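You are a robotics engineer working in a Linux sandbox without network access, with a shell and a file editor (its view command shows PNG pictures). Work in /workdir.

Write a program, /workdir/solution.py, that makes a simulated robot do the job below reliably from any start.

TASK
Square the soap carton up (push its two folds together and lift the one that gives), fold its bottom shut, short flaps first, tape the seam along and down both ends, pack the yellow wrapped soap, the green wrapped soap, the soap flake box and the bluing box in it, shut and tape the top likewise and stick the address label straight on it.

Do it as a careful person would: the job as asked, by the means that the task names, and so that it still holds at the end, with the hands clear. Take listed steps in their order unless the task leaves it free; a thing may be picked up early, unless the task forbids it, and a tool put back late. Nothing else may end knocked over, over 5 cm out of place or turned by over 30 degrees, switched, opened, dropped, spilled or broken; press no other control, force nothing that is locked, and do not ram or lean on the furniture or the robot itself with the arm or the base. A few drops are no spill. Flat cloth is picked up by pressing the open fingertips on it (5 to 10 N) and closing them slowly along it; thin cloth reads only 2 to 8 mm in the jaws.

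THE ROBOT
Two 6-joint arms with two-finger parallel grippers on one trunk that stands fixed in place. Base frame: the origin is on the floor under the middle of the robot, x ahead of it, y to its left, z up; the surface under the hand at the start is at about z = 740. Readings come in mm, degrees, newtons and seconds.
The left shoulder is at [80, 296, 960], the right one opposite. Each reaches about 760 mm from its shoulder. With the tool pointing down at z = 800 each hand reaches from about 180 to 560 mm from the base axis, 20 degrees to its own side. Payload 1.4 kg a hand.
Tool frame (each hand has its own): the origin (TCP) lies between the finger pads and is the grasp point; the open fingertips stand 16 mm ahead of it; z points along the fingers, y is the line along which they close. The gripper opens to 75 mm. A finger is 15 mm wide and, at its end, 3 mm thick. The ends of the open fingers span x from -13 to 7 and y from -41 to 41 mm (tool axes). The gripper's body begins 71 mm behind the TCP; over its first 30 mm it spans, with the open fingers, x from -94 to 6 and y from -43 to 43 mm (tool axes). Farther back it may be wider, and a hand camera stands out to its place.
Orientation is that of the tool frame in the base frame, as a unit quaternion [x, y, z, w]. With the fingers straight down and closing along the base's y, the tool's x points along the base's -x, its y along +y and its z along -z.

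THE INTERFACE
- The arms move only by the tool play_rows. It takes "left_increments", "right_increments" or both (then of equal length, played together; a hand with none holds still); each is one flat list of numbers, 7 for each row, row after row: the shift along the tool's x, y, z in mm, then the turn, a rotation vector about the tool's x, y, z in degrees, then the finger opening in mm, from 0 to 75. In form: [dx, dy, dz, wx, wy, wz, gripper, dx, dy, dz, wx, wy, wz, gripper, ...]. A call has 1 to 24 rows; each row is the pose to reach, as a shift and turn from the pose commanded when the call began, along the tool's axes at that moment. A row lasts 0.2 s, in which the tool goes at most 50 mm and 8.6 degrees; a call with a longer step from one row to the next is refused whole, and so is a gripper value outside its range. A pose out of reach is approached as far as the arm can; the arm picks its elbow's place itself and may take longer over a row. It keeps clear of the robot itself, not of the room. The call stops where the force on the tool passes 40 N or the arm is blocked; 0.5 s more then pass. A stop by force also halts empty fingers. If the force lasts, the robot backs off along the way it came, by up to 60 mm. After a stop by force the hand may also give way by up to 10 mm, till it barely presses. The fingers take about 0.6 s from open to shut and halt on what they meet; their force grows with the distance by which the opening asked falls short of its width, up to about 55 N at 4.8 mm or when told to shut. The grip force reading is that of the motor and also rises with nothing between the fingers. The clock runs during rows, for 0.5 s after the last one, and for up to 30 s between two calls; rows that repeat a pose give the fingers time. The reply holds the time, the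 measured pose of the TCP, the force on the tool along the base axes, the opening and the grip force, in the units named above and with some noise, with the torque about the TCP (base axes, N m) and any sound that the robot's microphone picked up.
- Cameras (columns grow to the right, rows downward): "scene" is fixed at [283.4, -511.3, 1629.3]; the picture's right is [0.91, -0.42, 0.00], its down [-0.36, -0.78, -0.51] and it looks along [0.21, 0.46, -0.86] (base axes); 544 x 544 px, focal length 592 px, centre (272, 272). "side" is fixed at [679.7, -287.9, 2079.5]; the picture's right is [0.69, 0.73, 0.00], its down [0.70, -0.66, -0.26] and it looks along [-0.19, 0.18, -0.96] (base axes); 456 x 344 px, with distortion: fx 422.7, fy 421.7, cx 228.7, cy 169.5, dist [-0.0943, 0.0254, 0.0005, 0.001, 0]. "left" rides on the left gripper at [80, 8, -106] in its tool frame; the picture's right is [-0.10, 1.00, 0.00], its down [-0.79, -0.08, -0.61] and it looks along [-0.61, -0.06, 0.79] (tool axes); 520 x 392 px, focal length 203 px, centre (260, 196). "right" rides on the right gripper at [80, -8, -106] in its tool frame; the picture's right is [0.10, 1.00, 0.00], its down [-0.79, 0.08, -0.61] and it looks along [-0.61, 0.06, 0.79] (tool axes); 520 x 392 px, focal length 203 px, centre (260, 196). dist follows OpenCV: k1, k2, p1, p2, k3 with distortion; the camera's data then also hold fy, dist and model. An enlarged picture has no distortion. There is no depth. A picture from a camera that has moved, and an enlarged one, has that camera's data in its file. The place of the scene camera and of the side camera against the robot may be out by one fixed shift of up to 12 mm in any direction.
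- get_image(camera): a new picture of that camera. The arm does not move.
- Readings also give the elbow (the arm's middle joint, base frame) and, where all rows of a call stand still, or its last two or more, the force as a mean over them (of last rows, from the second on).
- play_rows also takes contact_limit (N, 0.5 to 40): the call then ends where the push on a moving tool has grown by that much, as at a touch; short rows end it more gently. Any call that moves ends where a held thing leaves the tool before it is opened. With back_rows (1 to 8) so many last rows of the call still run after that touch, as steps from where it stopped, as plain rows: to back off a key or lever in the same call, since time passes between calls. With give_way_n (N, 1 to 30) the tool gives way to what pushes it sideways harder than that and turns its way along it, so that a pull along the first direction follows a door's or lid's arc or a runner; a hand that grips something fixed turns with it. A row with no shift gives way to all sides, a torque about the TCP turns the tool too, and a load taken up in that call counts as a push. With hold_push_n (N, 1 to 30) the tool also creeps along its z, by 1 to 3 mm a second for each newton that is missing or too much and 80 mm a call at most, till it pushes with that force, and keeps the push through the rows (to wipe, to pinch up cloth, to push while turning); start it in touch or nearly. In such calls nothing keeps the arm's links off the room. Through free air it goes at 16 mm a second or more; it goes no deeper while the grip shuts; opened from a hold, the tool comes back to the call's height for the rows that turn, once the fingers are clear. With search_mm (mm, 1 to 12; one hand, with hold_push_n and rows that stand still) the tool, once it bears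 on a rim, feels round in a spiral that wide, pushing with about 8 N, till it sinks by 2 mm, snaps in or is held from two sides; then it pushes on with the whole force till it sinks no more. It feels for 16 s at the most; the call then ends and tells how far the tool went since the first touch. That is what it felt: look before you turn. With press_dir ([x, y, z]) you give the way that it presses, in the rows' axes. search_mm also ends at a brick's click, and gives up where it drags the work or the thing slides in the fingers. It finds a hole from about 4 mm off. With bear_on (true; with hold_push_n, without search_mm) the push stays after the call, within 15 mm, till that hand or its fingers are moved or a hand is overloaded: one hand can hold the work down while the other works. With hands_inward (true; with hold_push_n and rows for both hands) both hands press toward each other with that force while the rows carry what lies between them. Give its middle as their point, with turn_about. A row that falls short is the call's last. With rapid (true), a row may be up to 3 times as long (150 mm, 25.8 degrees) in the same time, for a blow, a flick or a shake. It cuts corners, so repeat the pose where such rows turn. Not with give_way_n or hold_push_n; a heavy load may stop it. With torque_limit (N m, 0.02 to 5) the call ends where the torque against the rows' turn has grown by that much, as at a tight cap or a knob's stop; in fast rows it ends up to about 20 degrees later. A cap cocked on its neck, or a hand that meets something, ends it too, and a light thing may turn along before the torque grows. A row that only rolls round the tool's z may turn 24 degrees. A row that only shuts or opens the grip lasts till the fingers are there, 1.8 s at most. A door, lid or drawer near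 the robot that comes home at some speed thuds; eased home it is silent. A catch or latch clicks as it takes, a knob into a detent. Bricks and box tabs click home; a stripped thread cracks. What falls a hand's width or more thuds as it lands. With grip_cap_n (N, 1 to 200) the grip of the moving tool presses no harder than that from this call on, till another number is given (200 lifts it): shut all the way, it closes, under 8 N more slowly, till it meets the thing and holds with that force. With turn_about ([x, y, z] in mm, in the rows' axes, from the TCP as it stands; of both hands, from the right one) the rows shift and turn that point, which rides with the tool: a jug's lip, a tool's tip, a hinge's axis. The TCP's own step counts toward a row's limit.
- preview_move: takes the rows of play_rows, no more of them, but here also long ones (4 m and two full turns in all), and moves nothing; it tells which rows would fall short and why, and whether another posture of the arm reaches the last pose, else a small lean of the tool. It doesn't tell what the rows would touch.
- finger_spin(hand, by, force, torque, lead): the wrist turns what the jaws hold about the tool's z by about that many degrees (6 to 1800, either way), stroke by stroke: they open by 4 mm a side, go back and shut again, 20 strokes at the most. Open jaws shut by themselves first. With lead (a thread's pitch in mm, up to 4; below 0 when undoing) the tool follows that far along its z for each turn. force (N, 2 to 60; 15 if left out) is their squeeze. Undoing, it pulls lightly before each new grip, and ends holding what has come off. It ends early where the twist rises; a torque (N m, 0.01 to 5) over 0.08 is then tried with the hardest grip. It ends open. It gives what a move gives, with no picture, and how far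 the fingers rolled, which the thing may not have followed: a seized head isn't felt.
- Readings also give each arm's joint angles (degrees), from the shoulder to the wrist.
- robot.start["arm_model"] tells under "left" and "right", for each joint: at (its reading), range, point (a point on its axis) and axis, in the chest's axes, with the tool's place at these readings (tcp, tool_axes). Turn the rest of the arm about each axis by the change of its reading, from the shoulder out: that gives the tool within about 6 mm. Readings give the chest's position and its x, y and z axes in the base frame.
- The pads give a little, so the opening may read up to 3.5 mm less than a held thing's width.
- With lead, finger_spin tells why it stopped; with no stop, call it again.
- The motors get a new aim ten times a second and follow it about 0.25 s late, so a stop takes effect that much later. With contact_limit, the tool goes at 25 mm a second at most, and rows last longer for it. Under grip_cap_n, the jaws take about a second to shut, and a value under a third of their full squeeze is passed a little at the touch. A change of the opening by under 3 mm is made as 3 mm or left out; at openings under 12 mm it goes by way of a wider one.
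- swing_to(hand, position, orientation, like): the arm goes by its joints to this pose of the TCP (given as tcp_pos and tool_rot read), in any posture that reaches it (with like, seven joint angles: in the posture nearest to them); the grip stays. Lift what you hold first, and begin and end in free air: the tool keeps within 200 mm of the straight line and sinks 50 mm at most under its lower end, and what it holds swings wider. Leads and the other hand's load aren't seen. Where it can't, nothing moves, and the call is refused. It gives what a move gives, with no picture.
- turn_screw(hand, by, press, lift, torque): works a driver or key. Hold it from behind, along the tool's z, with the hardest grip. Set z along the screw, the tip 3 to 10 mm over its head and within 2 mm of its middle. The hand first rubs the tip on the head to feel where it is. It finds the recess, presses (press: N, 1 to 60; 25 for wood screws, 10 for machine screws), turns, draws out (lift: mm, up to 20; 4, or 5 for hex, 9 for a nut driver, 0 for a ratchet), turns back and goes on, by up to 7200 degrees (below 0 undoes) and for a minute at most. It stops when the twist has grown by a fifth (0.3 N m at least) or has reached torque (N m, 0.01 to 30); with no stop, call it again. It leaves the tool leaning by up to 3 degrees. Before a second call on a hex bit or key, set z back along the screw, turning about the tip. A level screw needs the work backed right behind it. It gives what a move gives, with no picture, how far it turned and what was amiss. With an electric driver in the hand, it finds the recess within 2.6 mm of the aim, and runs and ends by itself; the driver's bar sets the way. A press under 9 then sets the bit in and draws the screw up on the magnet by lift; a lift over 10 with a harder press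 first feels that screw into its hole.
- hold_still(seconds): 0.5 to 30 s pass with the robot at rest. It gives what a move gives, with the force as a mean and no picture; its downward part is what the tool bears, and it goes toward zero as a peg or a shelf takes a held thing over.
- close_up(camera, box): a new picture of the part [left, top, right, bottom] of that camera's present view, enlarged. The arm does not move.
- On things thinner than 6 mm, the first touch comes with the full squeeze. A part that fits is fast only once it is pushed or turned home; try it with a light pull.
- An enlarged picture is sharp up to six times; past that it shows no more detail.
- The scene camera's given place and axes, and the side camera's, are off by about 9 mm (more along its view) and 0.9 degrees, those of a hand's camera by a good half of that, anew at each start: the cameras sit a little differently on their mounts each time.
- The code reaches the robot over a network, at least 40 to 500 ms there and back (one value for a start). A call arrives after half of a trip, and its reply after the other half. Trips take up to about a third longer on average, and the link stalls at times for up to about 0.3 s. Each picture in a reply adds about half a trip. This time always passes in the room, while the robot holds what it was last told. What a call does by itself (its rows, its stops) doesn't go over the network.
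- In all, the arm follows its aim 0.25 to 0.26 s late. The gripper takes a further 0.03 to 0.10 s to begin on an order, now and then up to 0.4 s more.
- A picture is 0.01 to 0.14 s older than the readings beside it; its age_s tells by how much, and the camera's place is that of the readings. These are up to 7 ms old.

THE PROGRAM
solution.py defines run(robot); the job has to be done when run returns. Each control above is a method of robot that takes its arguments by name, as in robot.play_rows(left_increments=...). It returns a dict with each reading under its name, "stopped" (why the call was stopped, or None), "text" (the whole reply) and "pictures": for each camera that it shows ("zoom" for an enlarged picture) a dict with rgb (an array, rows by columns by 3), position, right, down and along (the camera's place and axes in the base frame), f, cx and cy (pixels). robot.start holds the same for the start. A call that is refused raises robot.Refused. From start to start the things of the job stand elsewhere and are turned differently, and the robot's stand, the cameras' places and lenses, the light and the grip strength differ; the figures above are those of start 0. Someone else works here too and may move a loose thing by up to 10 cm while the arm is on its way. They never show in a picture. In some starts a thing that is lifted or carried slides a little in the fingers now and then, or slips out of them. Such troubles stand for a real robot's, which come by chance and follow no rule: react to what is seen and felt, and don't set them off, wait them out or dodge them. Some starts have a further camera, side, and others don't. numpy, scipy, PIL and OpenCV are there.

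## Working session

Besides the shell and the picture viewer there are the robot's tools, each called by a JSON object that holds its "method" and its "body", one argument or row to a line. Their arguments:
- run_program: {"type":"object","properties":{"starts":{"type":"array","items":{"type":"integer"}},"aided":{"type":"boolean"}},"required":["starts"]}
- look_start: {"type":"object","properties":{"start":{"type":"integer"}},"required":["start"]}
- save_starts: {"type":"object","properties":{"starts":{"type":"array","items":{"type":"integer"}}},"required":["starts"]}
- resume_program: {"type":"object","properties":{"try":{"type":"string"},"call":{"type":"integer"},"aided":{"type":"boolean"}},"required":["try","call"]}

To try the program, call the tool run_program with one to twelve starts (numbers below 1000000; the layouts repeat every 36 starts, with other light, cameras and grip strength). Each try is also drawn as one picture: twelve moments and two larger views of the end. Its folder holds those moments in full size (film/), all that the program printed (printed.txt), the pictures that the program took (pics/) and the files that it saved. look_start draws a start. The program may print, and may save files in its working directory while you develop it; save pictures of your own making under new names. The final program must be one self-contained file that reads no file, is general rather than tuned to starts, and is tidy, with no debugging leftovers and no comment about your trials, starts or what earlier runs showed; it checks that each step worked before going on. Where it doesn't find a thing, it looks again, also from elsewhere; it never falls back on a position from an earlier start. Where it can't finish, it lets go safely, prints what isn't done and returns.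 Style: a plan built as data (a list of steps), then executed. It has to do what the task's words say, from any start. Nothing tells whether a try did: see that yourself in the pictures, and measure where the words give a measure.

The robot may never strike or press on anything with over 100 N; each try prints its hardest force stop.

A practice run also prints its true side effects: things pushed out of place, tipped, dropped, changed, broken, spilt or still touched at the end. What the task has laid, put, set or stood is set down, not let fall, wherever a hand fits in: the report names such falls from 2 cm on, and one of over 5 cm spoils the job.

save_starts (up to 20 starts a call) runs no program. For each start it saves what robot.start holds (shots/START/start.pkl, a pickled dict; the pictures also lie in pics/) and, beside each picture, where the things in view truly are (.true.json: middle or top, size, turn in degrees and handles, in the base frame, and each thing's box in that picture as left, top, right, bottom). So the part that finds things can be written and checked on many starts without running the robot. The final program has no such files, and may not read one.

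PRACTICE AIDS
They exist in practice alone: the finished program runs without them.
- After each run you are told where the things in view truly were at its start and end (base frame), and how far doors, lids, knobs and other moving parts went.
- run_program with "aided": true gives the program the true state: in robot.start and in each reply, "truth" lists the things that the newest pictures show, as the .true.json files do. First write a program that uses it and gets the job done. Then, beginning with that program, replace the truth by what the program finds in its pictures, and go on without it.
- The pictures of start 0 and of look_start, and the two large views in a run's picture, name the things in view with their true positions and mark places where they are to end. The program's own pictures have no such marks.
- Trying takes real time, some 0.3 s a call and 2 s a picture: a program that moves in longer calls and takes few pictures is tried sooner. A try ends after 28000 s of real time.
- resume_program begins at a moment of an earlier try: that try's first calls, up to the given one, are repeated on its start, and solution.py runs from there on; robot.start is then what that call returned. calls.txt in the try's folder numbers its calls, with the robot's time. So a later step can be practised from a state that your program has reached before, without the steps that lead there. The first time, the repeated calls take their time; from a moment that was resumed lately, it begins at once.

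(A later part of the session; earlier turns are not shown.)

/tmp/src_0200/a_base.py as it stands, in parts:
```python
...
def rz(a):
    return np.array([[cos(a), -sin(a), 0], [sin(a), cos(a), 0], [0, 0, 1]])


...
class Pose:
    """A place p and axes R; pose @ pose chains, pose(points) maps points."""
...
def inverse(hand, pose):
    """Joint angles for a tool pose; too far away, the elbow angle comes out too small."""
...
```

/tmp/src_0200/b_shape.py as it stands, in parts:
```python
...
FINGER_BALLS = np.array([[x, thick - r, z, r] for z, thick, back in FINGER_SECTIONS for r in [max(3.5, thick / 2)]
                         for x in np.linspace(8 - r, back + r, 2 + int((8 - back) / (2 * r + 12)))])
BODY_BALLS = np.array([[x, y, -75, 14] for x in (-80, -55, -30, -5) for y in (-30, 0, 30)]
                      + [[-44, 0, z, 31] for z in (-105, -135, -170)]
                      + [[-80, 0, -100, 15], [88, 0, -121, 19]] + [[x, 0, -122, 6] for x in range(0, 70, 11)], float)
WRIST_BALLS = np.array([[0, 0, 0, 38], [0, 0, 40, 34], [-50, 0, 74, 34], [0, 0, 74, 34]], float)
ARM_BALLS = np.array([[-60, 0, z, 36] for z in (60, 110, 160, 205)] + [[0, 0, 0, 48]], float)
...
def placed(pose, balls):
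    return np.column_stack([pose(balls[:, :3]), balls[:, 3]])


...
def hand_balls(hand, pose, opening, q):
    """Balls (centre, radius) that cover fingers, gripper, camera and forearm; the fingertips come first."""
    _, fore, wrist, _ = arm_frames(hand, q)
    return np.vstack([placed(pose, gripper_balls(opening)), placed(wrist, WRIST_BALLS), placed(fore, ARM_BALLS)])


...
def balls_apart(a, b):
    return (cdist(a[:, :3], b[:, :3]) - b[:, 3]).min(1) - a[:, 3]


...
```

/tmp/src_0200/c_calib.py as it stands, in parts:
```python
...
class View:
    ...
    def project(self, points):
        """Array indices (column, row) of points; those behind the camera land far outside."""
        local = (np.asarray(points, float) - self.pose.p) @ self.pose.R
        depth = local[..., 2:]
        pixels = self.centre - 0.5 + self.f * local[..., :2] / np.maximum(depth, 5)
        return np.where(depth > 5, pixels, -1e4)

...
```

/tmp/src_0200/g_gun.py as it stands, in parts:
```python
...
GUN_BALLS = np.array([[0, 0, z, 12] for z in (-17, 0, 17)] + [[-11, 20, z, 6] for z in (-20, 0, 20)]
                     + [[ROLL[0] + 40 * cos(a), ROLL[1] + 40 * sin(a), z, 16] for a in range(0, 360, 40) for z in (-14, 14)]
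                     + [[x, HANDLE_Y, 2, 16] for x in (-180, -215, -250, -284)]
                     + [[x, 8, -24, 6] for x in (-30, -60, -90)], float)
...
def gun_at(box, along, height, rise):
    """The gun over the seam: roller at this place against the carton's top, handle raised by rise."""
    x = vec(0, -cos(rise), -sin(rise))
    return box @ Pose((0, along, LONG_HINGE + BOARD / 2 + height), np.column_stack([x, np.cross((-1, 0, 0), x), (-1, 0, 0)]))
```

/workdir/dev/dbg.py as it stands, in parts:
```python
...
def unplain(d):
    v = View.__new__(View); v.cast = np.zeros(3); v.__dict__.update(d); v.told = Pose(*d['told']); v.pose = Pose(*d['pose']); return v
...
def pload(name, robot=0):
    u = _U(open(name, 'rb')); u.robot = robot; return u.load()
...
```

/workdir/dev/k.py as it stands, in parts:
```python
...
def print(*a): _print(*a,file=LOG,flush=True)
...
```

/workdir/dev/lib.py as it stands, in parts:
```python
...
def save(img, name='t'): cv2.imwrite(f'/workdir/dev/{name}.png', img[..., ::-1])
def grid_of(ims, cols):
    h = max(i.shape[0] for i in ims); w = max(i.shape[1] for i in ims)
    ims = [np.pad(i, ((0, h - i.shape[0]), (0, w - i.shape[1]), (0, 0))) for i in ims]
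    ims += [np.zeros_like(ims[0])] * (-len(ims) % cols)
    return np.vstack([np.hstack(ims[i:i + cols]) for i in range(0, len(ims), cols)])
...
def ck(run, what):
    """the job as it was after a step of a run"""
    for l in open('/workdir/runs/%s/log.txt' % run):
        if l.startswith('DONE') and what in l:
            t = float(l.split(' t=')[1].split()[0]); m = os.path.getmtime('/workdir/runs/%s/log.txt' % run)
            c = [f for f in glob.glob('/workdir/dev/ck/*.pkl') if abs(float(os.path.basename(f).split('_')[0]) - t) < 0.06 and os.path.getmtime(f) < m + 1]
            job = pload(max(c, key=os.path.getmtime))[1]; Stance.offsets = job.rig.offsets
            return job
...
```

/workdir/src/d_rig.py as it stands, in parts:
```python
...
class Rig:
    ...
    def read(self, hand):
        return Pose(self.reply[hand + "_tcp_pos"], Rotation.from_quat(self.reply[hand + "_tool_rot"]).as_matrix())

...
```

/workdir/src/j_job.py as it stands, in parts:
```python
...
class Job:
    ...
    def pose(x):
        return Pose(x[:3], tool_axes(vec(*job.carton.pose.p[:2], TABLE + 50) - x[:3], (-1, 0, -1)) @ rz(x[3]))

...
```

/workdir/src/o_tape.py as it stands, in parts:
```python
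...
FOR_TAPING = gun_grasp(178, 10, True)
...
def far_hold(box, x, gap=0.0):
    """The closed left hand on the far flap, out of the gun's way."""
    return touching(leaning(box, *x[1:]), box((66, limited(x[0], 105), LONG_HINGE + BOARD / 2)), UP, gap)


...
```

```bash
cd /workdir && export OMP_NUM_THREADS=1 OPENBLAS_NUM_THREADS=1 && cat > /tmp/t6.py <<'EOF'
exec(open('/workdir/dev/lib.py').read())
ims=[]
for run in ('075_start140','075_start141'):
    f=sorted(glob.glob('runs/%s/v*_tape.pkl'%run))[0]; d=pload(f)
    for v in [unplain(v) for v in d['views']][:2]:
        c=v.project(d['pose']((0,50,50))); r=130*v.f/np.linalg.norm(d['pose'].p-v.pose.p); k=210/r
        ims.append(cv2.warpAffine(v.rgb,np.array([[k,0,210-k*c[0]],[0,k,210-k*c[1]]]),(420,420),flags=cv2.INTER_CUBIC))
save(grid_of(ims,2))
for s,yaw,x in ((139,32.4,(64.6,35.8,50.7,-61.1)),(139,32.4,(62.4,35.9,46.2,-61.9)),(127,33.1,(63,35.9,47.9,-61.6)),(142,34.1,(62.7,35.9,47.2,-61.8)),(108,33.5,(64.1,35.6,49.9,-61.4)),(140,34.7,(63.6,35.5,48.8,-61.6)),(141,33.5,(62,36,46,-62)),(141,33.5,(60,40,40,-60)),(141,33.2,(51.1,46.3,47.4,-53.3))):
    job=ck('075_start%d'%s,"fold the bottom's near"); box=Pose(job.carton.pose.p,rz(yaw))
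    L=far_hold(box,np.array(x)); Lb=hand_balls('left',L,0,inverse('left',L)); out=[]
    for place in ((40,12,85),(75,12,67),(112,12,48),(140,12,42),(153,8,42),(152,-10,42),(138,-55,42)):
        G=gun_at(box,*place); R=G@FOR_TAPING; Rb=np.vstack([hand_balls('right',R,22,inverse('right',R)),placed(G,GUN_BALLS)])
        d=balls_apart(Lb,Rb); i=d.argmin(); j=balls_apart(Rb,Lb).argmin(); n=2*len(FINGER_BALLS)
        out.append('%3.0f(%d,%d)'%(d.min(),i-n,j-n))
    print(s,yaw,x,*out)
print(len(BODY_BALLS),len(WRIST_BALLS),len(ARM_BALLS),len(GUN_BALLS))
EOF
python3 /tmp/t6.py; cat src/g_gun.py
```

```text
139 32.4 (64.6, 35.8, 50.7, -61.1)  39(-48,33)  38(-48,33)  55(-37,33)  33(32,60)  23(32,60)  26(32,60)  36(16,51)
139 32.4 (62.4, 35.9, 46.2, -61.9)  38(-48,33)  38(-48,33)  54(28,60)  27(32,60)  17(32,60)  17(32,60)  39(16,51)
127 33.1 (63, 35.9, 47.9, -61.6)  38(-48,33)  38(-48,33)  56(-37,33)  33(32,60)  22(32,60)  21(32,60)  38(16,51)
142 34.1 (62.7, 35.9, 47.2, -61.8)  38(-48,33)  38(-48,33)  57(-37,33)  32(32,60)  22(32,60)  23(32,60)  39(16,51)
108 33.5 (64.1, 35.6, 49.9, -61.4)  39(-48,33)  38(-48,33)  56(-37,33)  36(32,60)  25(32,60)  29(32,60)  37(16,51)
140 34.7 (63.6, 35.5, 48.8, -61.6)  39(-48,33)  38(-48,33)  56(-37,33)  40(32,60)  30(32,60)  34(32,60)  37(16,51)
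141 33.5 (62, 36, 46, -62)  38(-48,33)  38(-48,33)  57(-37,33)  32(32,60)  22(32,60)  22(32,60)  40(16,51)
141 33.5 (60, 40, 40, -60)  37(-48,33)  38(-48,33)  59(-37,33)  42(32,60)  34(32,60)  26(32,60)  26(32,60)
141 33.2 (51.1, 46.3, 47.4, -53.3)  36(-48,33)  40(-48,33)  63(-37,33)  41(32,60)  33(32,60)  27(32,60)  33(32,60)
24 4 5 31

# ---------------------------------------------------------------- the tape gun

# Its frame: origin in the roller, x from the handle toward the roller, z up as it lies on the table.
ROLLER, ROLL, HANDLE_Y, GUN_WEIGHT, GUN_MIDDLE = 12.0, vec(-106, 58, 0), 30.0, 4.5, vec(-125, 50, 0)
GUN_BALLS = np.array([[0, 0, z, 12] for z in (-17, 0, 17)] + [[-11, 20, z, 6] for z in (-20, 0, 20)]
                     + [[ROLL[0] + 40 * cos(a), ROLL[1] + 40 * sin(a), z, 16] for a in range(0, 360, 40) for z in (-14, 14)]
                     + [[x, HANDLE_Y, 2, 16] for x in (-180, -215, -250, -284)]
                     + [[x, 8, -24, 6] for x in (-30, -60, -90)], float)


def gun_grasp(back, tilt, flipped):
    """The hand on the handle, in the gun's frame; flipped, its camera looks from over the roll."""
    return Pose((-back, HANDLE_Y, -4), ry(-tilt) @ DOWN @ rz(180 * flipped))


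def gun_at(box, along, height, rise):
    """The gun over the seam: roller at this place against the carton's top, handle raised by rise."""
    x = vec(0, -cos(rise), -sin(rise))
    return box @ Pose((0, along, LONG_HINGE + BOARD / 2 + height), np.column_stack([x, np.cross((-1, 0, 0), x), (-1, 0, 0)]))
```

View /workdir/dev/t.png

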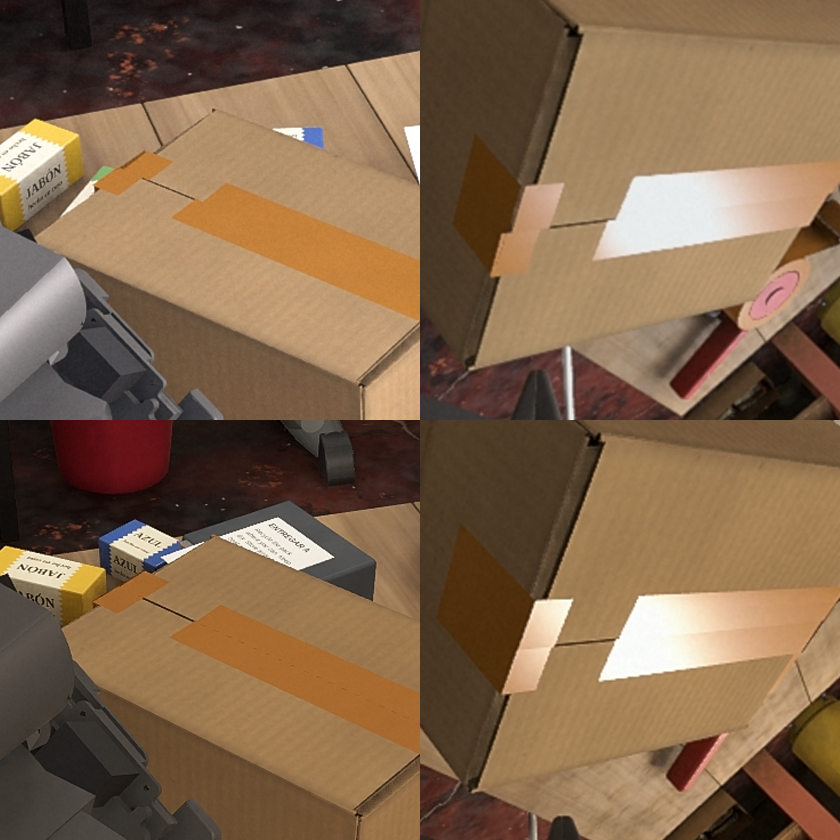

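```bash
cd /workdir; wc -l src/*.py; cat src/n_flaps.py
```

```text
   175 src/a_base.py
    68 src/b_shape.py
   238 src/c_calib.py
   173 src/d_rig.py
   194 src/e_plan.py
    53 src/f_carton.py
    20 src/g_gun.py
   166 src/h_see.py
   215 src/i_things.py
   202 src/j_job.py
   300 src/k_goods.py
   217 src/l_square.py
   138 src/m_turn.py
   210 src/n_flaps.py
   234 src/o_tape.py
   110 src/p_label.py
    95 src/y_run.py
  2808 total

# ---------------------------------------------------------------- folding the flaps

KEPT_AT = 27


def creasing_plan(job, hand):
    """An open hand's pose, by flap angle, as one finger folds its short flap in and the other stays outside."""
    side = -SIDE[hand]

    def pose(x, angle, gap=0.0):
        toward, left, spin = blend(x[:9], angle, (0, 70, 131))
        box, radius = job.carton.squared(), np.interp(angle, (0, 90), (66, 58))
        return on_flap(box, hand, angle, radius, x[9], leaning(box, toward, side * left, spin), gap, 75, -side)

    def stances(x):
        box = job.carton.squared()
        return [Stance({hand: pose(x, angle, gap)}, carton_blocks(box, {"far": 0, "near": 0, hand: angle}, solid=False), {hand: 75})
                for angle, gap in ((0, 20), (0, 0), (35, 0), (70, 0), (100, 0), (131, 0))]

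    x, left = tune(stances, (0, 25, 0, 0, 15, 0, 0, 0, 0, -35), (15, 15, 20, 12, 12, 12, 8, 3, 3, 10), job.obstacles("carton"))
    log('  crease', hand, x, round(left, 1))  # DEV
    return functools.partial(pose, x)


def keeping_plan(job):
    """The closed right hand's pose, by flap angle and distance from the hinge, on its short flap."""
    def pose(x, angle, gap=0.0, radius=60):
        box = job.carton.pose
        return on_flap(box, "right", angle, radius, x[6], leaning(box, *blend(x[:6], angle, (0, 95))), gap)

    def stances(x):
        return [Stance({"right": pose(x, *place)}, carton_blocks(job.carton.pose, {"far": far, "near": near, "right": place[0]}))
                for *place, far, near in ((0, 20, 0, 0), (0, 0, 0, 0), (95, 0, KEPT_AT, 43, 30), (95, 0, KEPT_AT, 72, 0))]

    x, left = tune(stances, (-10, -12, -90, 0, -22, -90, -14), (12, 4, 10, 10, 4, 10, 8), job.obstacles("carton"))
    log('  keep', x, round(left, 1))  # DEV
    return functools.partial(pose, x)


def keep_down(job, pose):
    """The right fingertip folds its short flap flat, and slides back along it to make way for the long flaps.
    Tells whether it has come to rest on the flap."""
    rig, box = job.rig, job.carton.pose

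    def push(angle, radius):
        firmly = np.interp(angle, (50, 95), (2, 1))
        return pushing("right", pose(angle, 0, radius), firmly * flap_push(box, "right", angle, radius))

    rig.go("right", *[push(angle, 60) for angle in np.linspace(0, 48, 6)], step=15)
    rig.go("right", *[push(angle, 60) for angle in np.linspace(58, 98, 5)], step=15, rest=10)
    rig.go("right", *[push(95, radius) for radius in (45, 36, KEPT_AT)], step=8, rest=1)
    for _ in range(3):
        _, along, height = box.inv()(rig.pose("right")(TIP) - pose(95, 0, KEPT_AT)(TIP) + box.p)
        log('   kept at', round(along, 1), round(height, 1))  # DEV
        if along < 4:
            break
        rig.go("right", rig.aim["right"].shifted(-0.8 * along * box.R[:, 1]), step=6, rest=1)
    dev_note(job, 'kept')  # DEV
    job.keeping = [pose(95, 0, KEPT_AT), pose(0, 25)]
    return -14 < height < 8


def fold_short_flaps(job):
    """Each flap is pinched against its wall, so that it stays down; over the goods, the right one is held down instead."""
    rig, creasing = job.rig, ["left"] if job.packed else list(HANDS)

    def plan():
        poses = {h: creasing_plan(job, h) if h in creasing else keeping_plan(job) for h in HANDS}
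        return {h: poses[h](0, 20) for h in HANDS}, poses

    poses = approach(job, plan, {h: 75 * (h in creasing) for h in HANDS})
    box = job.carton.squared()

    def push(hand, angle):
        return pushing(hand, poses[hand](angle), flap_push(box, hand, angle, 60), vec(0, SIDE[hand] * 39, 14))

    rig.follow({h: [poses[h](0)] for h in HANDS}, step=20)
    first = [h for h in creasing if job.carton.upper[h] > 45] or creasing
    for hands in filter(None, (first, [h for h in creasing if h not in first])):
        rig.follow({h: [push(h, angle) for angle in np.linspace(0, 131, 14)] for h in hands}, step=20, rest=1)
        dev_note(job, '131')  # DEV
        rig.work_fingers({h: poses[h](131) for h in hands}, 0, rest=6)
    doubtful = [h for h in creasing if not 5.5 < rig.opening(h) < 10.5]
    if not job.packed:
        rig.wait(3)
    elif not keep_down(job, poses["right"]):
        doubtful.append("right")
    dev_note(job, 'pinched')  # DEV
    rig.work_fingers({h: poses[h](131) for h in creasing}, 75, rest=2)
    rig.follow({h: [poses[h](angle) for angle in (115, 100, 85, 70)] + [poses[h](70).backed(70)] for h in creasing}, step=25)
    job.carton = Carton(box, 90, {**job.carton.upper, "right": 95.0, **dict.fromkeys(creasing, 104.0)}, job.carton.lower)
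    stand_back(job, creasing)
    see_carton(job, *doubtful, reach=24, swing=8)
    if min(job.carton.upper[h] for h in HANDS) < 80:
        raise Trouble("a short flap has sprung back")


def flap_grip(box, flap, angle, x):
    """The left hand on the left end of a long flap."""
    tilt, radius, along = x[0], 62 + limited(x[1], 10), 96 + limited(x[2], 13)
    frame, side = flap_frame(box, flap, angle), box.R[:, 1]
    return Pose(frame((0, 0, radius)) + along * side, tool_axes(-side * cos(tilt) - frame.R[:, 2] * sin(tilt), -frame.R[:, 2]))


def winding(box, flap, angle, x, twist=3.0):
    """The pose to command so that the gripped flap comes to this angle."""
    pose = pushing("left", flap_grip(box, flap, angle, x), -3.5 * UP)
    return Pose(pose.p, turn(-twist * flap_frame(box, flap, 0).R[:, 1]) @ pose.R)


def fold_long_flap(job, flap):
    """The left hand rolls it most of the way down and lets it spring back to about half."""
    rig = job.rig

    def plan():
        box, start = job.carton.pose, job.carton.upper[flap]
        others = carton_blocks(box, {f: angle for f, angle in job.carton.upper.items() if f != flap})

        def stances(x):
            for angle, back, opening in ((start, 50, 30), (start, 0, 30), (35, 0, 4), (x[3], 0, 4), (45, 60, 25)):
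                yield Stance({"left": flap_grip(box, flap, angle, x).backed(back)}, others, {"left": opening})
            yield Stance({"left": winding(box, flap, x[3], x)})

        x, left = tune(stances, (20, 0, 0, 74), (15, 3, 2, 1.6), job.obstacles("carton"))
        log('  grip', flap, x, round(left, 1))  # DEV
        return {"left": flap_grip(box, flap, start, x).backed(50)}, x

    if job.packed and not job.keeping and job.carton.upper["far"] < 25:
        fold_short_flaps(job)
    x = approach(job, plan, {"left": 32}, flap)
    box, start = job.carton.pose, job.carton.upper[flap]
    close_in(rig, "left", flap_grip(box, flap, start, x), 50)
    rig.set_grip("left", 0)
    if not 1 < rig.opening("left") < 6:
        raise Trouble(f"the fingers missed the {flap} flap")

    wound = functools.partial(winding, box, flap, x=x)
    rig.go("left", wound(start, twist=0), *[wound(angle) for angle in np.linspace(start + 7, max(start + 7, 32), 5)], step=15, rest=1)
    dev_note(job, '35')  # DEV
    if job.keeping and flap == "near":
        rig.go("right", *job.keeping, step=15)
        job.keeping = None
        dev_note(job, 'unkept')  # DEV
    rig.go("left", *[wound(angle) for angle in np.linspace(40, x[3], 5)], step=15, rest=2, may_stop=True)
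    rig.wait(3)
    dev_note(job, '72')  # DEV
    rig.go("left", flap_grip(box, flap, 60, x), flap_grip(box, flap, 45, x), step=15, spin=8)
    rig.set_grip("left", 25, rest=2)
    rig.go("left", flap_grip(box, flap, 45, x).backed(75), step=20)
    job.carton.upper[flap] = 42.0
    dev_note(job, 'released')  # DEV
    see_carton(job, flap)
    if job.carton.upper[flap] < 30:
        raise Trouble(f"the {flap} flap has sprung back")


def straddle(box, x, height, aside=0.0):
    """The open left hand across the seam, a fingertip over each long flap."""
    axes = leaning(box, 0, x[1], -90)
    return Pose(box((aside, x[0], LONG_HINGE + BOARD / 2 + height)) - axes @ vec(-5, 0, 15), axes)


def press_flaps_shut(job):
    """Presses both long flaps flat with the left hand and keeps them so; gives that hand's pose.
    If they gape wider than the fingers span, the steeper one is first pressed down alone."""
    rig, ajar = job.rig, [flap for flap in LONG_FLAPS if job.carton.upper[flap] < 80]

    def plan():
        box = job.carton.pose

        def stances(x):
            return [Stance({"left": straddle(box, x, 85)}, openings={"left": 75}),
                    Stance({"left": straddle(box, x, 0)}, carton_blocks(box, SHUT), {"left": 55})]

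        x = tune(stances, (80, 38), (5, 10), job.obstacles("carton"))[0]
        return {"left": straddle(box, x, 90)}, functools.partial(straddle, box, x)

    def gape(flap):
        return HALF_WIDTH + 1.5 - FLAP * sin(min(job.carton.upper[flap], 55))

    def press(first, last, force, grip):
        rig.go("left", across(86, first), step=15, rest=1)
        rig.settle("left", across(86, first), tries=1)
        lag = (rig.aim["left"].p - rig.pose("left").p) * (1, 1, 0)
        rig.go("left", across(55, first).shifted(lag), pushing("left", across(30, first), -4 * UP), step=15, rest=1)
        rig.go("left", pushing("left", across(0, last), -force * UP), grip=grip, step=10, rest=3)

    across = approach(job, plan, {"left": 75}, *ajar)
    steep = [flap for flap in ajar if job.carton.upper[flap] < 46]
    for flap in sorted(steep, key=gape, reverse=True):
        if gape("far") + gape("near") > 64:
            aside = FLAPS[flap][0] * (gape(flap) - 23)
            press(aside, aside, 7, 75)
            rig.wait(2)
            dev_note(job, 'alone')  # DEV
            rig.go("left", across(10, aside), across(90, aside), step=20)
            job.carton.upper[flap] = 50.0
    press((gape("far") - gape("near")) / 2, 0, 12, 55)
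    dev_note(job, 'pressed')  # DEV
    if rig.pose("left").p[2] > across(12).p[2]:
        raise Trouble("the long flaps do not go down")
    unpressed, job.pressing = job.carton, True
    job.carton = Carton(unpressed.pose, 90, SHUT, unpressed.lower)
    see_carton(job, *steep)
    if job.carton.upper != SHUT:
        job.carton = unpressed
        raise Trouble("a long flap has escaped the fingers")
    job.mishaps = [unpressed] * bool(ajar)
    return across(0)
```

```bash
cd /workdir; cat src/o_tape.py; cat src/y_run.py
```

```text
# ---------------------------------------------------------------- taping

FOR_TAPING = gun_grasp(178, 10, True)


def gun_strain(job, gun, grasp):
    lifted = gun.shifted(55 * UP)
    return worst([Stance({"right": p}, openings={"right": 52}) for p in (gun @ grasp, (gun @ grasp).backed(70), lifted @ grasp)],
                 job.obstacles("gun"))


def bearing(job, gun, force=(0, 0, 0)):
    """The pose to command so that the held gun stands at a pose, its roller pushing with a force."""
    grasp = job.holding["right"][1]
    pose = pushing("right", gun @ grasp, GUN_WEIGHT * UP, grasp.inv()(GUN_MIDDLE))
    return pushing("right", pose, force, grasp.inv().p)


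def rolled(gun, roll):
    """The gun turned about its handle, and how high it then has to be lifted to rest on its edge."""
    return gun @ Pose((0, HANDLE_Y, 0), rx(roll)) @ Pose((0, -HANDLE_Y, 0)), 82 * abs(sin(roll)) * UP


def find_gun_again(job):
    """Whether the gun is still about where it was."""
    expected = job.gun
    pose = see_close(job, gun_model(), expected @ Pose(ROLL), 380, "right")
    job.gun = pose @ Pose(-ROLL) if pose else search(job, find_gun, "tape gun")
    return pose and np.dot(job.gun.gap(expected), (1, 2)) < 25


def take_gun(job, grasp, roll=0.0):
    rig = job.rig
    job.travel({"right": (rolled(job.gun, roll)[0] @ grasp).backed(70)}, {"right": 52}, rest=2)
    if not find_gun_again(job):
        raise Trouble("the tape gun has been moved")
    gun, lift = rolled(job.gun, roll)
    close_in(rig, "right", gun @ grasp, 42)
    along, _, height = gun.inv()(rig.pose("right").p)
    rig.set_grip("right", 30, rest=1, grip_cap_n=200)
    rig.work_fingers({"right": rig.aim["right"].shifted(lift / 2)}, 0, rest=4)
    if not 17 < rig.opening("right") < 29:
        raise Trouble("the fingers missed the tape gun's handle")
    job.take_up("right", "gun", Pose((along, HANDLE_Y, height), grasp.R), GUN_BALLS)


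def release_gun(job, gun, roll=0.0):
    rig, pose = job.rig, rolled(gun, roll)[0] @ job.holding["right"][1]
    rig.go("right", pose.shifted(rolled(gun, roll)[1] / 2 - UP), step=10, rest=1)
    rig.set_grip("right", 52)
    job.let_be("right", gun)
    rig.go("right", pose.backed(75), step=25)


def lay_gun(job, gun):
    job.travel({"right": bearing(job, gun.shifted(50 * UP))})
    job.rig.go("right", bearing(job, gun.shifted(8 * UP)), step=12)
    release_gun(job, gun)


def shift_gun(job, goal, slack=0.0):
    """Slides the gun to the goal, give or take the slack; where it lies far out, the hand leans and tips it."""
    middle = Pose(GUN_MIDDLE)

    def eased(x):
        dx, dy, yaw = slack * np.tanh(x[4:])
        return goal @ middle @ Pose((dx, dy, 0), rz(0.75 * yaw)) @ middle.inv()

    def stances(x):
        return [Stance({"right": (rolled(gun, roll)[0] @ gun_grasp(*x[:2], False)).backed(back)}, openings={"right": 52})
                for gun, roll in ((job.gun, x[2]), (eased(x), x[3])) for back in (0, 70)]

    x, left = tune(stances, (232, 10, 0, 0, 0, 0, 0), (5, 12, 4, 2, 0.5, 0.5, 0.5), job.obstacles("gun"))
    log('  shift gun', x, round(left, 1), np.array(job.gun.gap(goal)))  # DEV
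    take_gun(job, gun_grasp(*x[:2], False), x[2])
    first, last = (Pose.shifted(*rolled(gun, roll)) @ middle for gun, roll in ((job.gun, x[2]), (eased(x), x[3])))
    way = [first.towards(last, k) @ middle.inv() @ job.holding["right"][1] for k in np.linspace(0, 1, 6)]
    job.rig.go("right", *[pose.shifted(3 * UP) for pose in way], step=15, spin=6, rest=1)
    job.rig.settle("right", way[-1].shifted(UP), within=3, tries=2)
    release_gun(job, eased(x), x[3])


def handy_gun_pose(job, near):
    """The nearest pose in which the gun lies free and can be held as taping needs."""
    middle, others, best = Pose(GUN_MIDDLE), job.obstacles("gun") + working_zone(job.work), (np.inf, None)
    changes = itertools.product(range(-140, 41, 20), range(-60, 161, 20), range(-12, 67, 6))
    for cost, x, y, yaw in sorted((math.hypot(x, y) / 25 + abs(yaw) / 12, x, y, yaw) for x, y, yaw in changes):
        if cost > best[0]:
            break
        gun = (near @ middle @ Pose(R=rz(yaw))).shifted((x, y, 0)) @ middle.inv()
        if job.rig.room("right", gun @ FOR_TAPING) < 0 or not job.table.holds(gun([ROLL, (-225, HANDLE_Y, 0)]), 10).all():
            continue
        crowded = max(0, 15 - clearances(placed(gun, GUN_BALLS), others).min())
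        best = min(best, (cost + gun_strain(job, gun, FOR_TAPING) + crowded, gun), key=lambda option: option[0])
    if not best[1]:
        raise Trouble("no place to take the tape gun from")
    return best[1]


def ready_gun(job):
    for _ in range(3):
        if gun_strain(job, job.gun, FOR_TAPING) < 10:
            return
        shift_gun(job, handy_gun_pose(job, job.gun))
        find_gun_again(job)
    raise Trouble("the tape gun does not come to lie within reach")


def return_gun(job):
    for attempt in range(3):
        far, turned = (job.gun @ Pose(GUN_MIDDLE)).gap(job.gun_home @ Pose(GUN_MIDDLE))
        log('  gun from home', round(far), round(turned))  # DEV
        if far < (38 if attempt else 25) and turned < (23 if attempt else 15):
            return
        shift_gun(job, job.gun_home, 22 / (1 + attempt / 2))
        find_gun_again(job)
    raise Trouble("the tape gun is not back in its place")


def far_hold(box, x, gap=0.0):
    """The closed left hand on the far flap, out of the gun's way."""
    return touching(leaning(box, *x[1:]), box((66, limited(x[0], 105), LONG_HINGE + BOARD / 2)), UP, gap)


def far_hold_plan(job):
    box = job.carton.pose
    guns = [gun_at(box, *place) for place in ((40, 12, 85), (123, 12, 46), (136, -56, 42), (165, -30, 46))]

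    def stances(x):
        return [Stance({"left": far_hold(box, x), "right": gun @ FOR_TAPING}, carton_blocks(box, SHUT), {"right": 22},
                       placed(gun, GUN_BALLS)) for gun in guns]

    x, left = tune(stances, (62, 36, 46, -62), (40, 25, 25, 40), job.obstacles("carton", "gun"), [(60, 25, 55, -95), (110, 45, 45, -70)])
    log('  far hold', x, round(left, 1))  # DEV
    return functools.partial(far_hold, box, x)


def run_tape(job, across, hold):
    """Rolls the tape up the right end, along the seam and down the left end, and cuts it.
    The left hand keeps the flaps down: across the seam at first, then on the far flap."""
    rig, box, top, steep, low = job.rig, job.carton.pose, -3.0, 86, 42

    def gun(along, height, rise, push=0.0, press=0.0):
        return bearing(job, gun_at(box, along, top + height, rise), box.R @ vec(0, push, -press))

    def roller():
        return (box.inv() @ rig.pose("right") @ job.holding["right"][1].inv()).p - (0, 0, LONG_HINGE + BOARD / 2)

    def holding(pose, push, press):
        return pushing("left", pose, box.R @ vec(0, push, -press))

    job.travel({"right": gun(-165, -45, steep)}, rest=1)
    dev_gun(job, 'ready')  # DEV
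    rig.go("right", gun(-160, -54, steep), gun(-140, -54, steep), step=15)
    rig.both([{"right": gun(-135, -54, steep, 6), "left": holding(across, -2.5, 12)}], step=10, rest=1)
    right_end = roller()[1]
    dev_gun(job, 'wall')  # DEV
    rig.go("right", gun(right_end, -18, steep, 6), step=10)
    rig.heard.clear()
    rig.go("right", gun(right_end, 18, steep, 4.5), step=5)
    dev_gun(job, 'over')  # DEV
    rig.both([{"right": gun(right_end + 23, 24, steep), "left": holding(across, 0, 12)}], step=10)
    rig.go("right", gun(right_end + 25, 12, steep, 0.5, 5), step=8)
    dev_gun(job, 'down')  # DEV
    rig.go("right", gun(-25, 12, 90, 0.5, 5), step=14)
    top += roller()[2] - ROLLER
    dev_gun(job, 'mid')  # DEV
    rig.go("left", across.shifted(25 * UP), step=25)
    job.travel({"left": hold(25)}, {"left": 0})
    rig.go("left", hold(), holding(hold(), 0, 9), step=12, rest=1)
    rig.go("right", gun(40, 12, 85, 0.5, 5), gun(112, 12, 48, 0.5, 5), step=14)
    dev_gun(job, 'end')  # DEV
    left_end = right_end + 2 * (HALF_LENGTH + BOARD / 2 + ROLLER) - 1
    for landing in (-8, -14):
        rig.go("right", gun(left_end + 4, 12, low, 0.5, 4), gun(left_end + 15, 8, low, 0, 2), step=6)
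        dev_gun(job, 'drop')  # DEV
        rig.go("right", gun(left_end + 14, landing - 2, low), gun(left_end + 4, landing, low), step=8)
        dev_gun(job, 'off')  # DEV
        rig.both([{"right": gun(left_end, landing, low, -5.5), "left": holding(hold(), 2, 9)}], step=8, rest=1)
        dev_gun(job, 'wall2')  # DEV
        rig.go("right", gun(left_end, -40, low, -5.5), step=10)
        dev_gun(job, 'half')  # DEV
        if roller()[2] < -24:
            break
    whole = "rip" in rig.heard and "snap" not in rig.heard
    rig.go("right", gun(left_end, -60, low, -5.5), step=10, rest=1)
    dev_gun(job, 'bottom')  # DEV
    rig.both([{"right": gun(left_end + 8, -58, low), "left": holding(hold(), 0, 9)}], step=15)
    dev_gun(job, 'c0')  # DEV
    rig.go("right", gun(left_end + 25, -50, 55), step=15)
    dev_gun(job, 'c1')  # DEV
    rig.go("left", hold(20), hold(20).shifted(box.R @ vec(0, 30, 20)), step=25)
    dev_gun(job, 'c2')  # DEV
    rig.go("right", gun(left_end + 45, 20, 55), gun(165, 65, 80), gun(60, 70, 90), step=25, may_stop=True)
    dev_gun(job, 'cut')  # DEV
    return whole


def tape_shows(job):
    """Whether tape is seen all along the seam and well down both ends, more orange or shinier than the card beside it."""
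    top, wall = LONG_HINGE + BOARD / 2, HALF_LENGTH + BOARD / 2
    spots = [(y, top) for y in np.linspace(-105, 105, 8)] + [(side * wall, top - depth) for side in (-1, 1) for depth in (14, 32)]
    points = job.carton.pose([[(x, y, z) for x in (-45, -9, 0, 9, 45)] for y, z in spots])
    normals = np.array([UP if z == top else np.sign(y) * job.carton.pose.R[:, 1] for y, z in spots])
    views, contrasts = job.rig.look_at(job.carton.pose.p, 380), []
    for view in views:
        logs = np.log(view.sample(cv2.blur(view.rgb, (3, 3)), points) + 8.0)
        excess = np.median(logs[:, 1:4], axis=1) - logs[:, [0, 4]].mean(1)
        contrast = np.maximum(excess[:, 0] - excess[:, 2], excess[:, 0])
        behind = hidden(view.pose.p, points.reshape(-1, 3), job.carton.blocks()).reshape(points.shape[:2])
        rays = view.pose.p - points[:, 2]
        facing = (normals * rays).sum(1) > 0.17 * np.linalg.norm(rays, axis=1)
        contrasts.append(np.where((view.sees(points) & ~behind).all(1) & facing, contrast, -np.inf))
    log('  tape', *['%s %s' % (v.camera[0], np.round(100 * np.maximum(c, -0.99)).astype(int)) for v, c in zip(views, contrasts)])  # DEV
    keep(job, 'tape', views, job.carton.model(), job.carton.pose, 380)  # DEV
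    best = np.max(contrasts, axis=0)
    return ((best > 0.12) | np.isinf(best)).all()


def tape(job):
    bring_to_work(job, 42, 9)
    ready_gun(job)
    across, hold = press_flaps_shut(job), far_hold_plan(job)
    take_gun(job, FOR_TAPING)
    rest = job.gun
    job.rig.go("right", bearing(job, rest.shifted(60 * UP)), step=20)
    unbroken = run_tape(job, across, hold)
    job.pressing = False
    lay_gun(job, rest)
    stand_back(job)
    see_carton(job, reach=32, swing=10)
    if not (tape_shows(job) and unbroken):
        raise Trouble("the tape does not run the whole way")

# ---------------------------------------------------------------- the plan

def closing(end):
    return [(f"fold the {end}'s far long flap", fold_long_flap, "far"),
            (f"fold the {end}'s near long flap", fold_long_flap, "near"),
            (f"tape the {end}", tape)]


PLAN = [("find the things", survey),
        ("make room", make_room),
        ("draw the flat carton near", draw_near),
        ("bring the goods within reach", gather_goods),
        ("square the carton up", square_up),
        ("turn it bottom up", turn_bottom_up),
        ("fold the bottom's short flaps", fold_short_flaps),
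        ("set the carton in its place", bring_to_work),
        *closing("bottom"),
        ("turn it upright", turn_upright),
        *[(f"pack the {name}", pack, name) for name in GOODS],
        ("set the packed carton in its place", bring_to_work, 40, 8),
        ("fold the top's short flaps", fold_short_flaps),
        *closing("top"),
        ("put the tape gun back", return_gun),
        ("stick the label on", stick_label),
        ("check the label", check_label)]
TRIES = 4


def set_down(job, hand):
    """Puts away the gun or the good that a hand still holds; if that has slipped out, finds it again."""
    rig, name = job.rig, job.holding[hand][0]
    if name != "label" and rig.opening(hand) < 12:
        job.let_be(hand, job.gun if name == "gun" else job.goods.get(name))
        job.lost[name] = hand
    elif name == "gun":
        lay_gun(job, job.gun)
    elif name in GOODS:
        put(job, hand, job.goods[name], LIFT, 22)


def let_go(job):
    """After trouble: both hands let go of the carton, put away what they hold and draw back."""
    rig, way_out, job.keeping, job.pressing = job.rig, job.keeping, None, False
    for hand in HANDS:
        rig.go(hand, rig.pose(hand), may_stop=True)
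        if hand not in job.holding and rig.opening(hand) > rig.grip[hand] + 1:
            rig.set_grip(hand, min(rig.opening(hand) + 22, 75), grip_cap_n=200)
    for hand in HANDS:
        near = job.carton and clearances(rig.balls(hand), job.obstacles()).min() < 15
        if hand == "right" and way_out:
            rig.go(hand, *way_out, step=15, may_stop=True)
        elif near and hand not in job.holding:
            rig.go(hand, rig.pose(hand).backed(60), step=20, may_stop=True)
    for hand in list(job.holding):
        set_down(job, hand)


def look_again(job):
    """After trouble: finds the carton as it now stands, and whatever has slipped from the fingers."""
    stand_back(job)
    see_carton(job, reach=32, swing=8, widely=True)
    while job.lost:
        name, hand = job.lost.popitem()
        if name in GOODS:
            job.goods[name] = hand == "right" and search_carton(job, name) or search_good(job, name)
        elif name == "gun":
            job.gun = search(job, find_gun, "tape gun")


def attempt(what, step, *arguments):
    try:
        step(*arguments)
    except (Trouble, arguments[0].rig.robot.Refused) as trouble:
        print(f"{what}: {trouble}")
        dev_trouble(arguments[0], what, trouble)  # DEV
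        return False
    return True


def run(robot):
    job = Job(robot)
    job, first = dev_start(job)  # DEV
    for number, (what, step, *arguments) in enumerate(PLAN):
        if not dev_step(job, number, first, what): continue  # DEV
        for _ in range(TRIES):
            if attempt(what, step, job, *arguments):
                break
            if attempt("let go", let_go, job) and job.carton:
                attempt("look again", look_again, job)
        else:
            print("Not done:", "; ".join(later[0] for later in PLAN[number:]))
            return
        dev_done(job, number, what)  # DEV
    print("The carton is packed, taped and labelled.")
```

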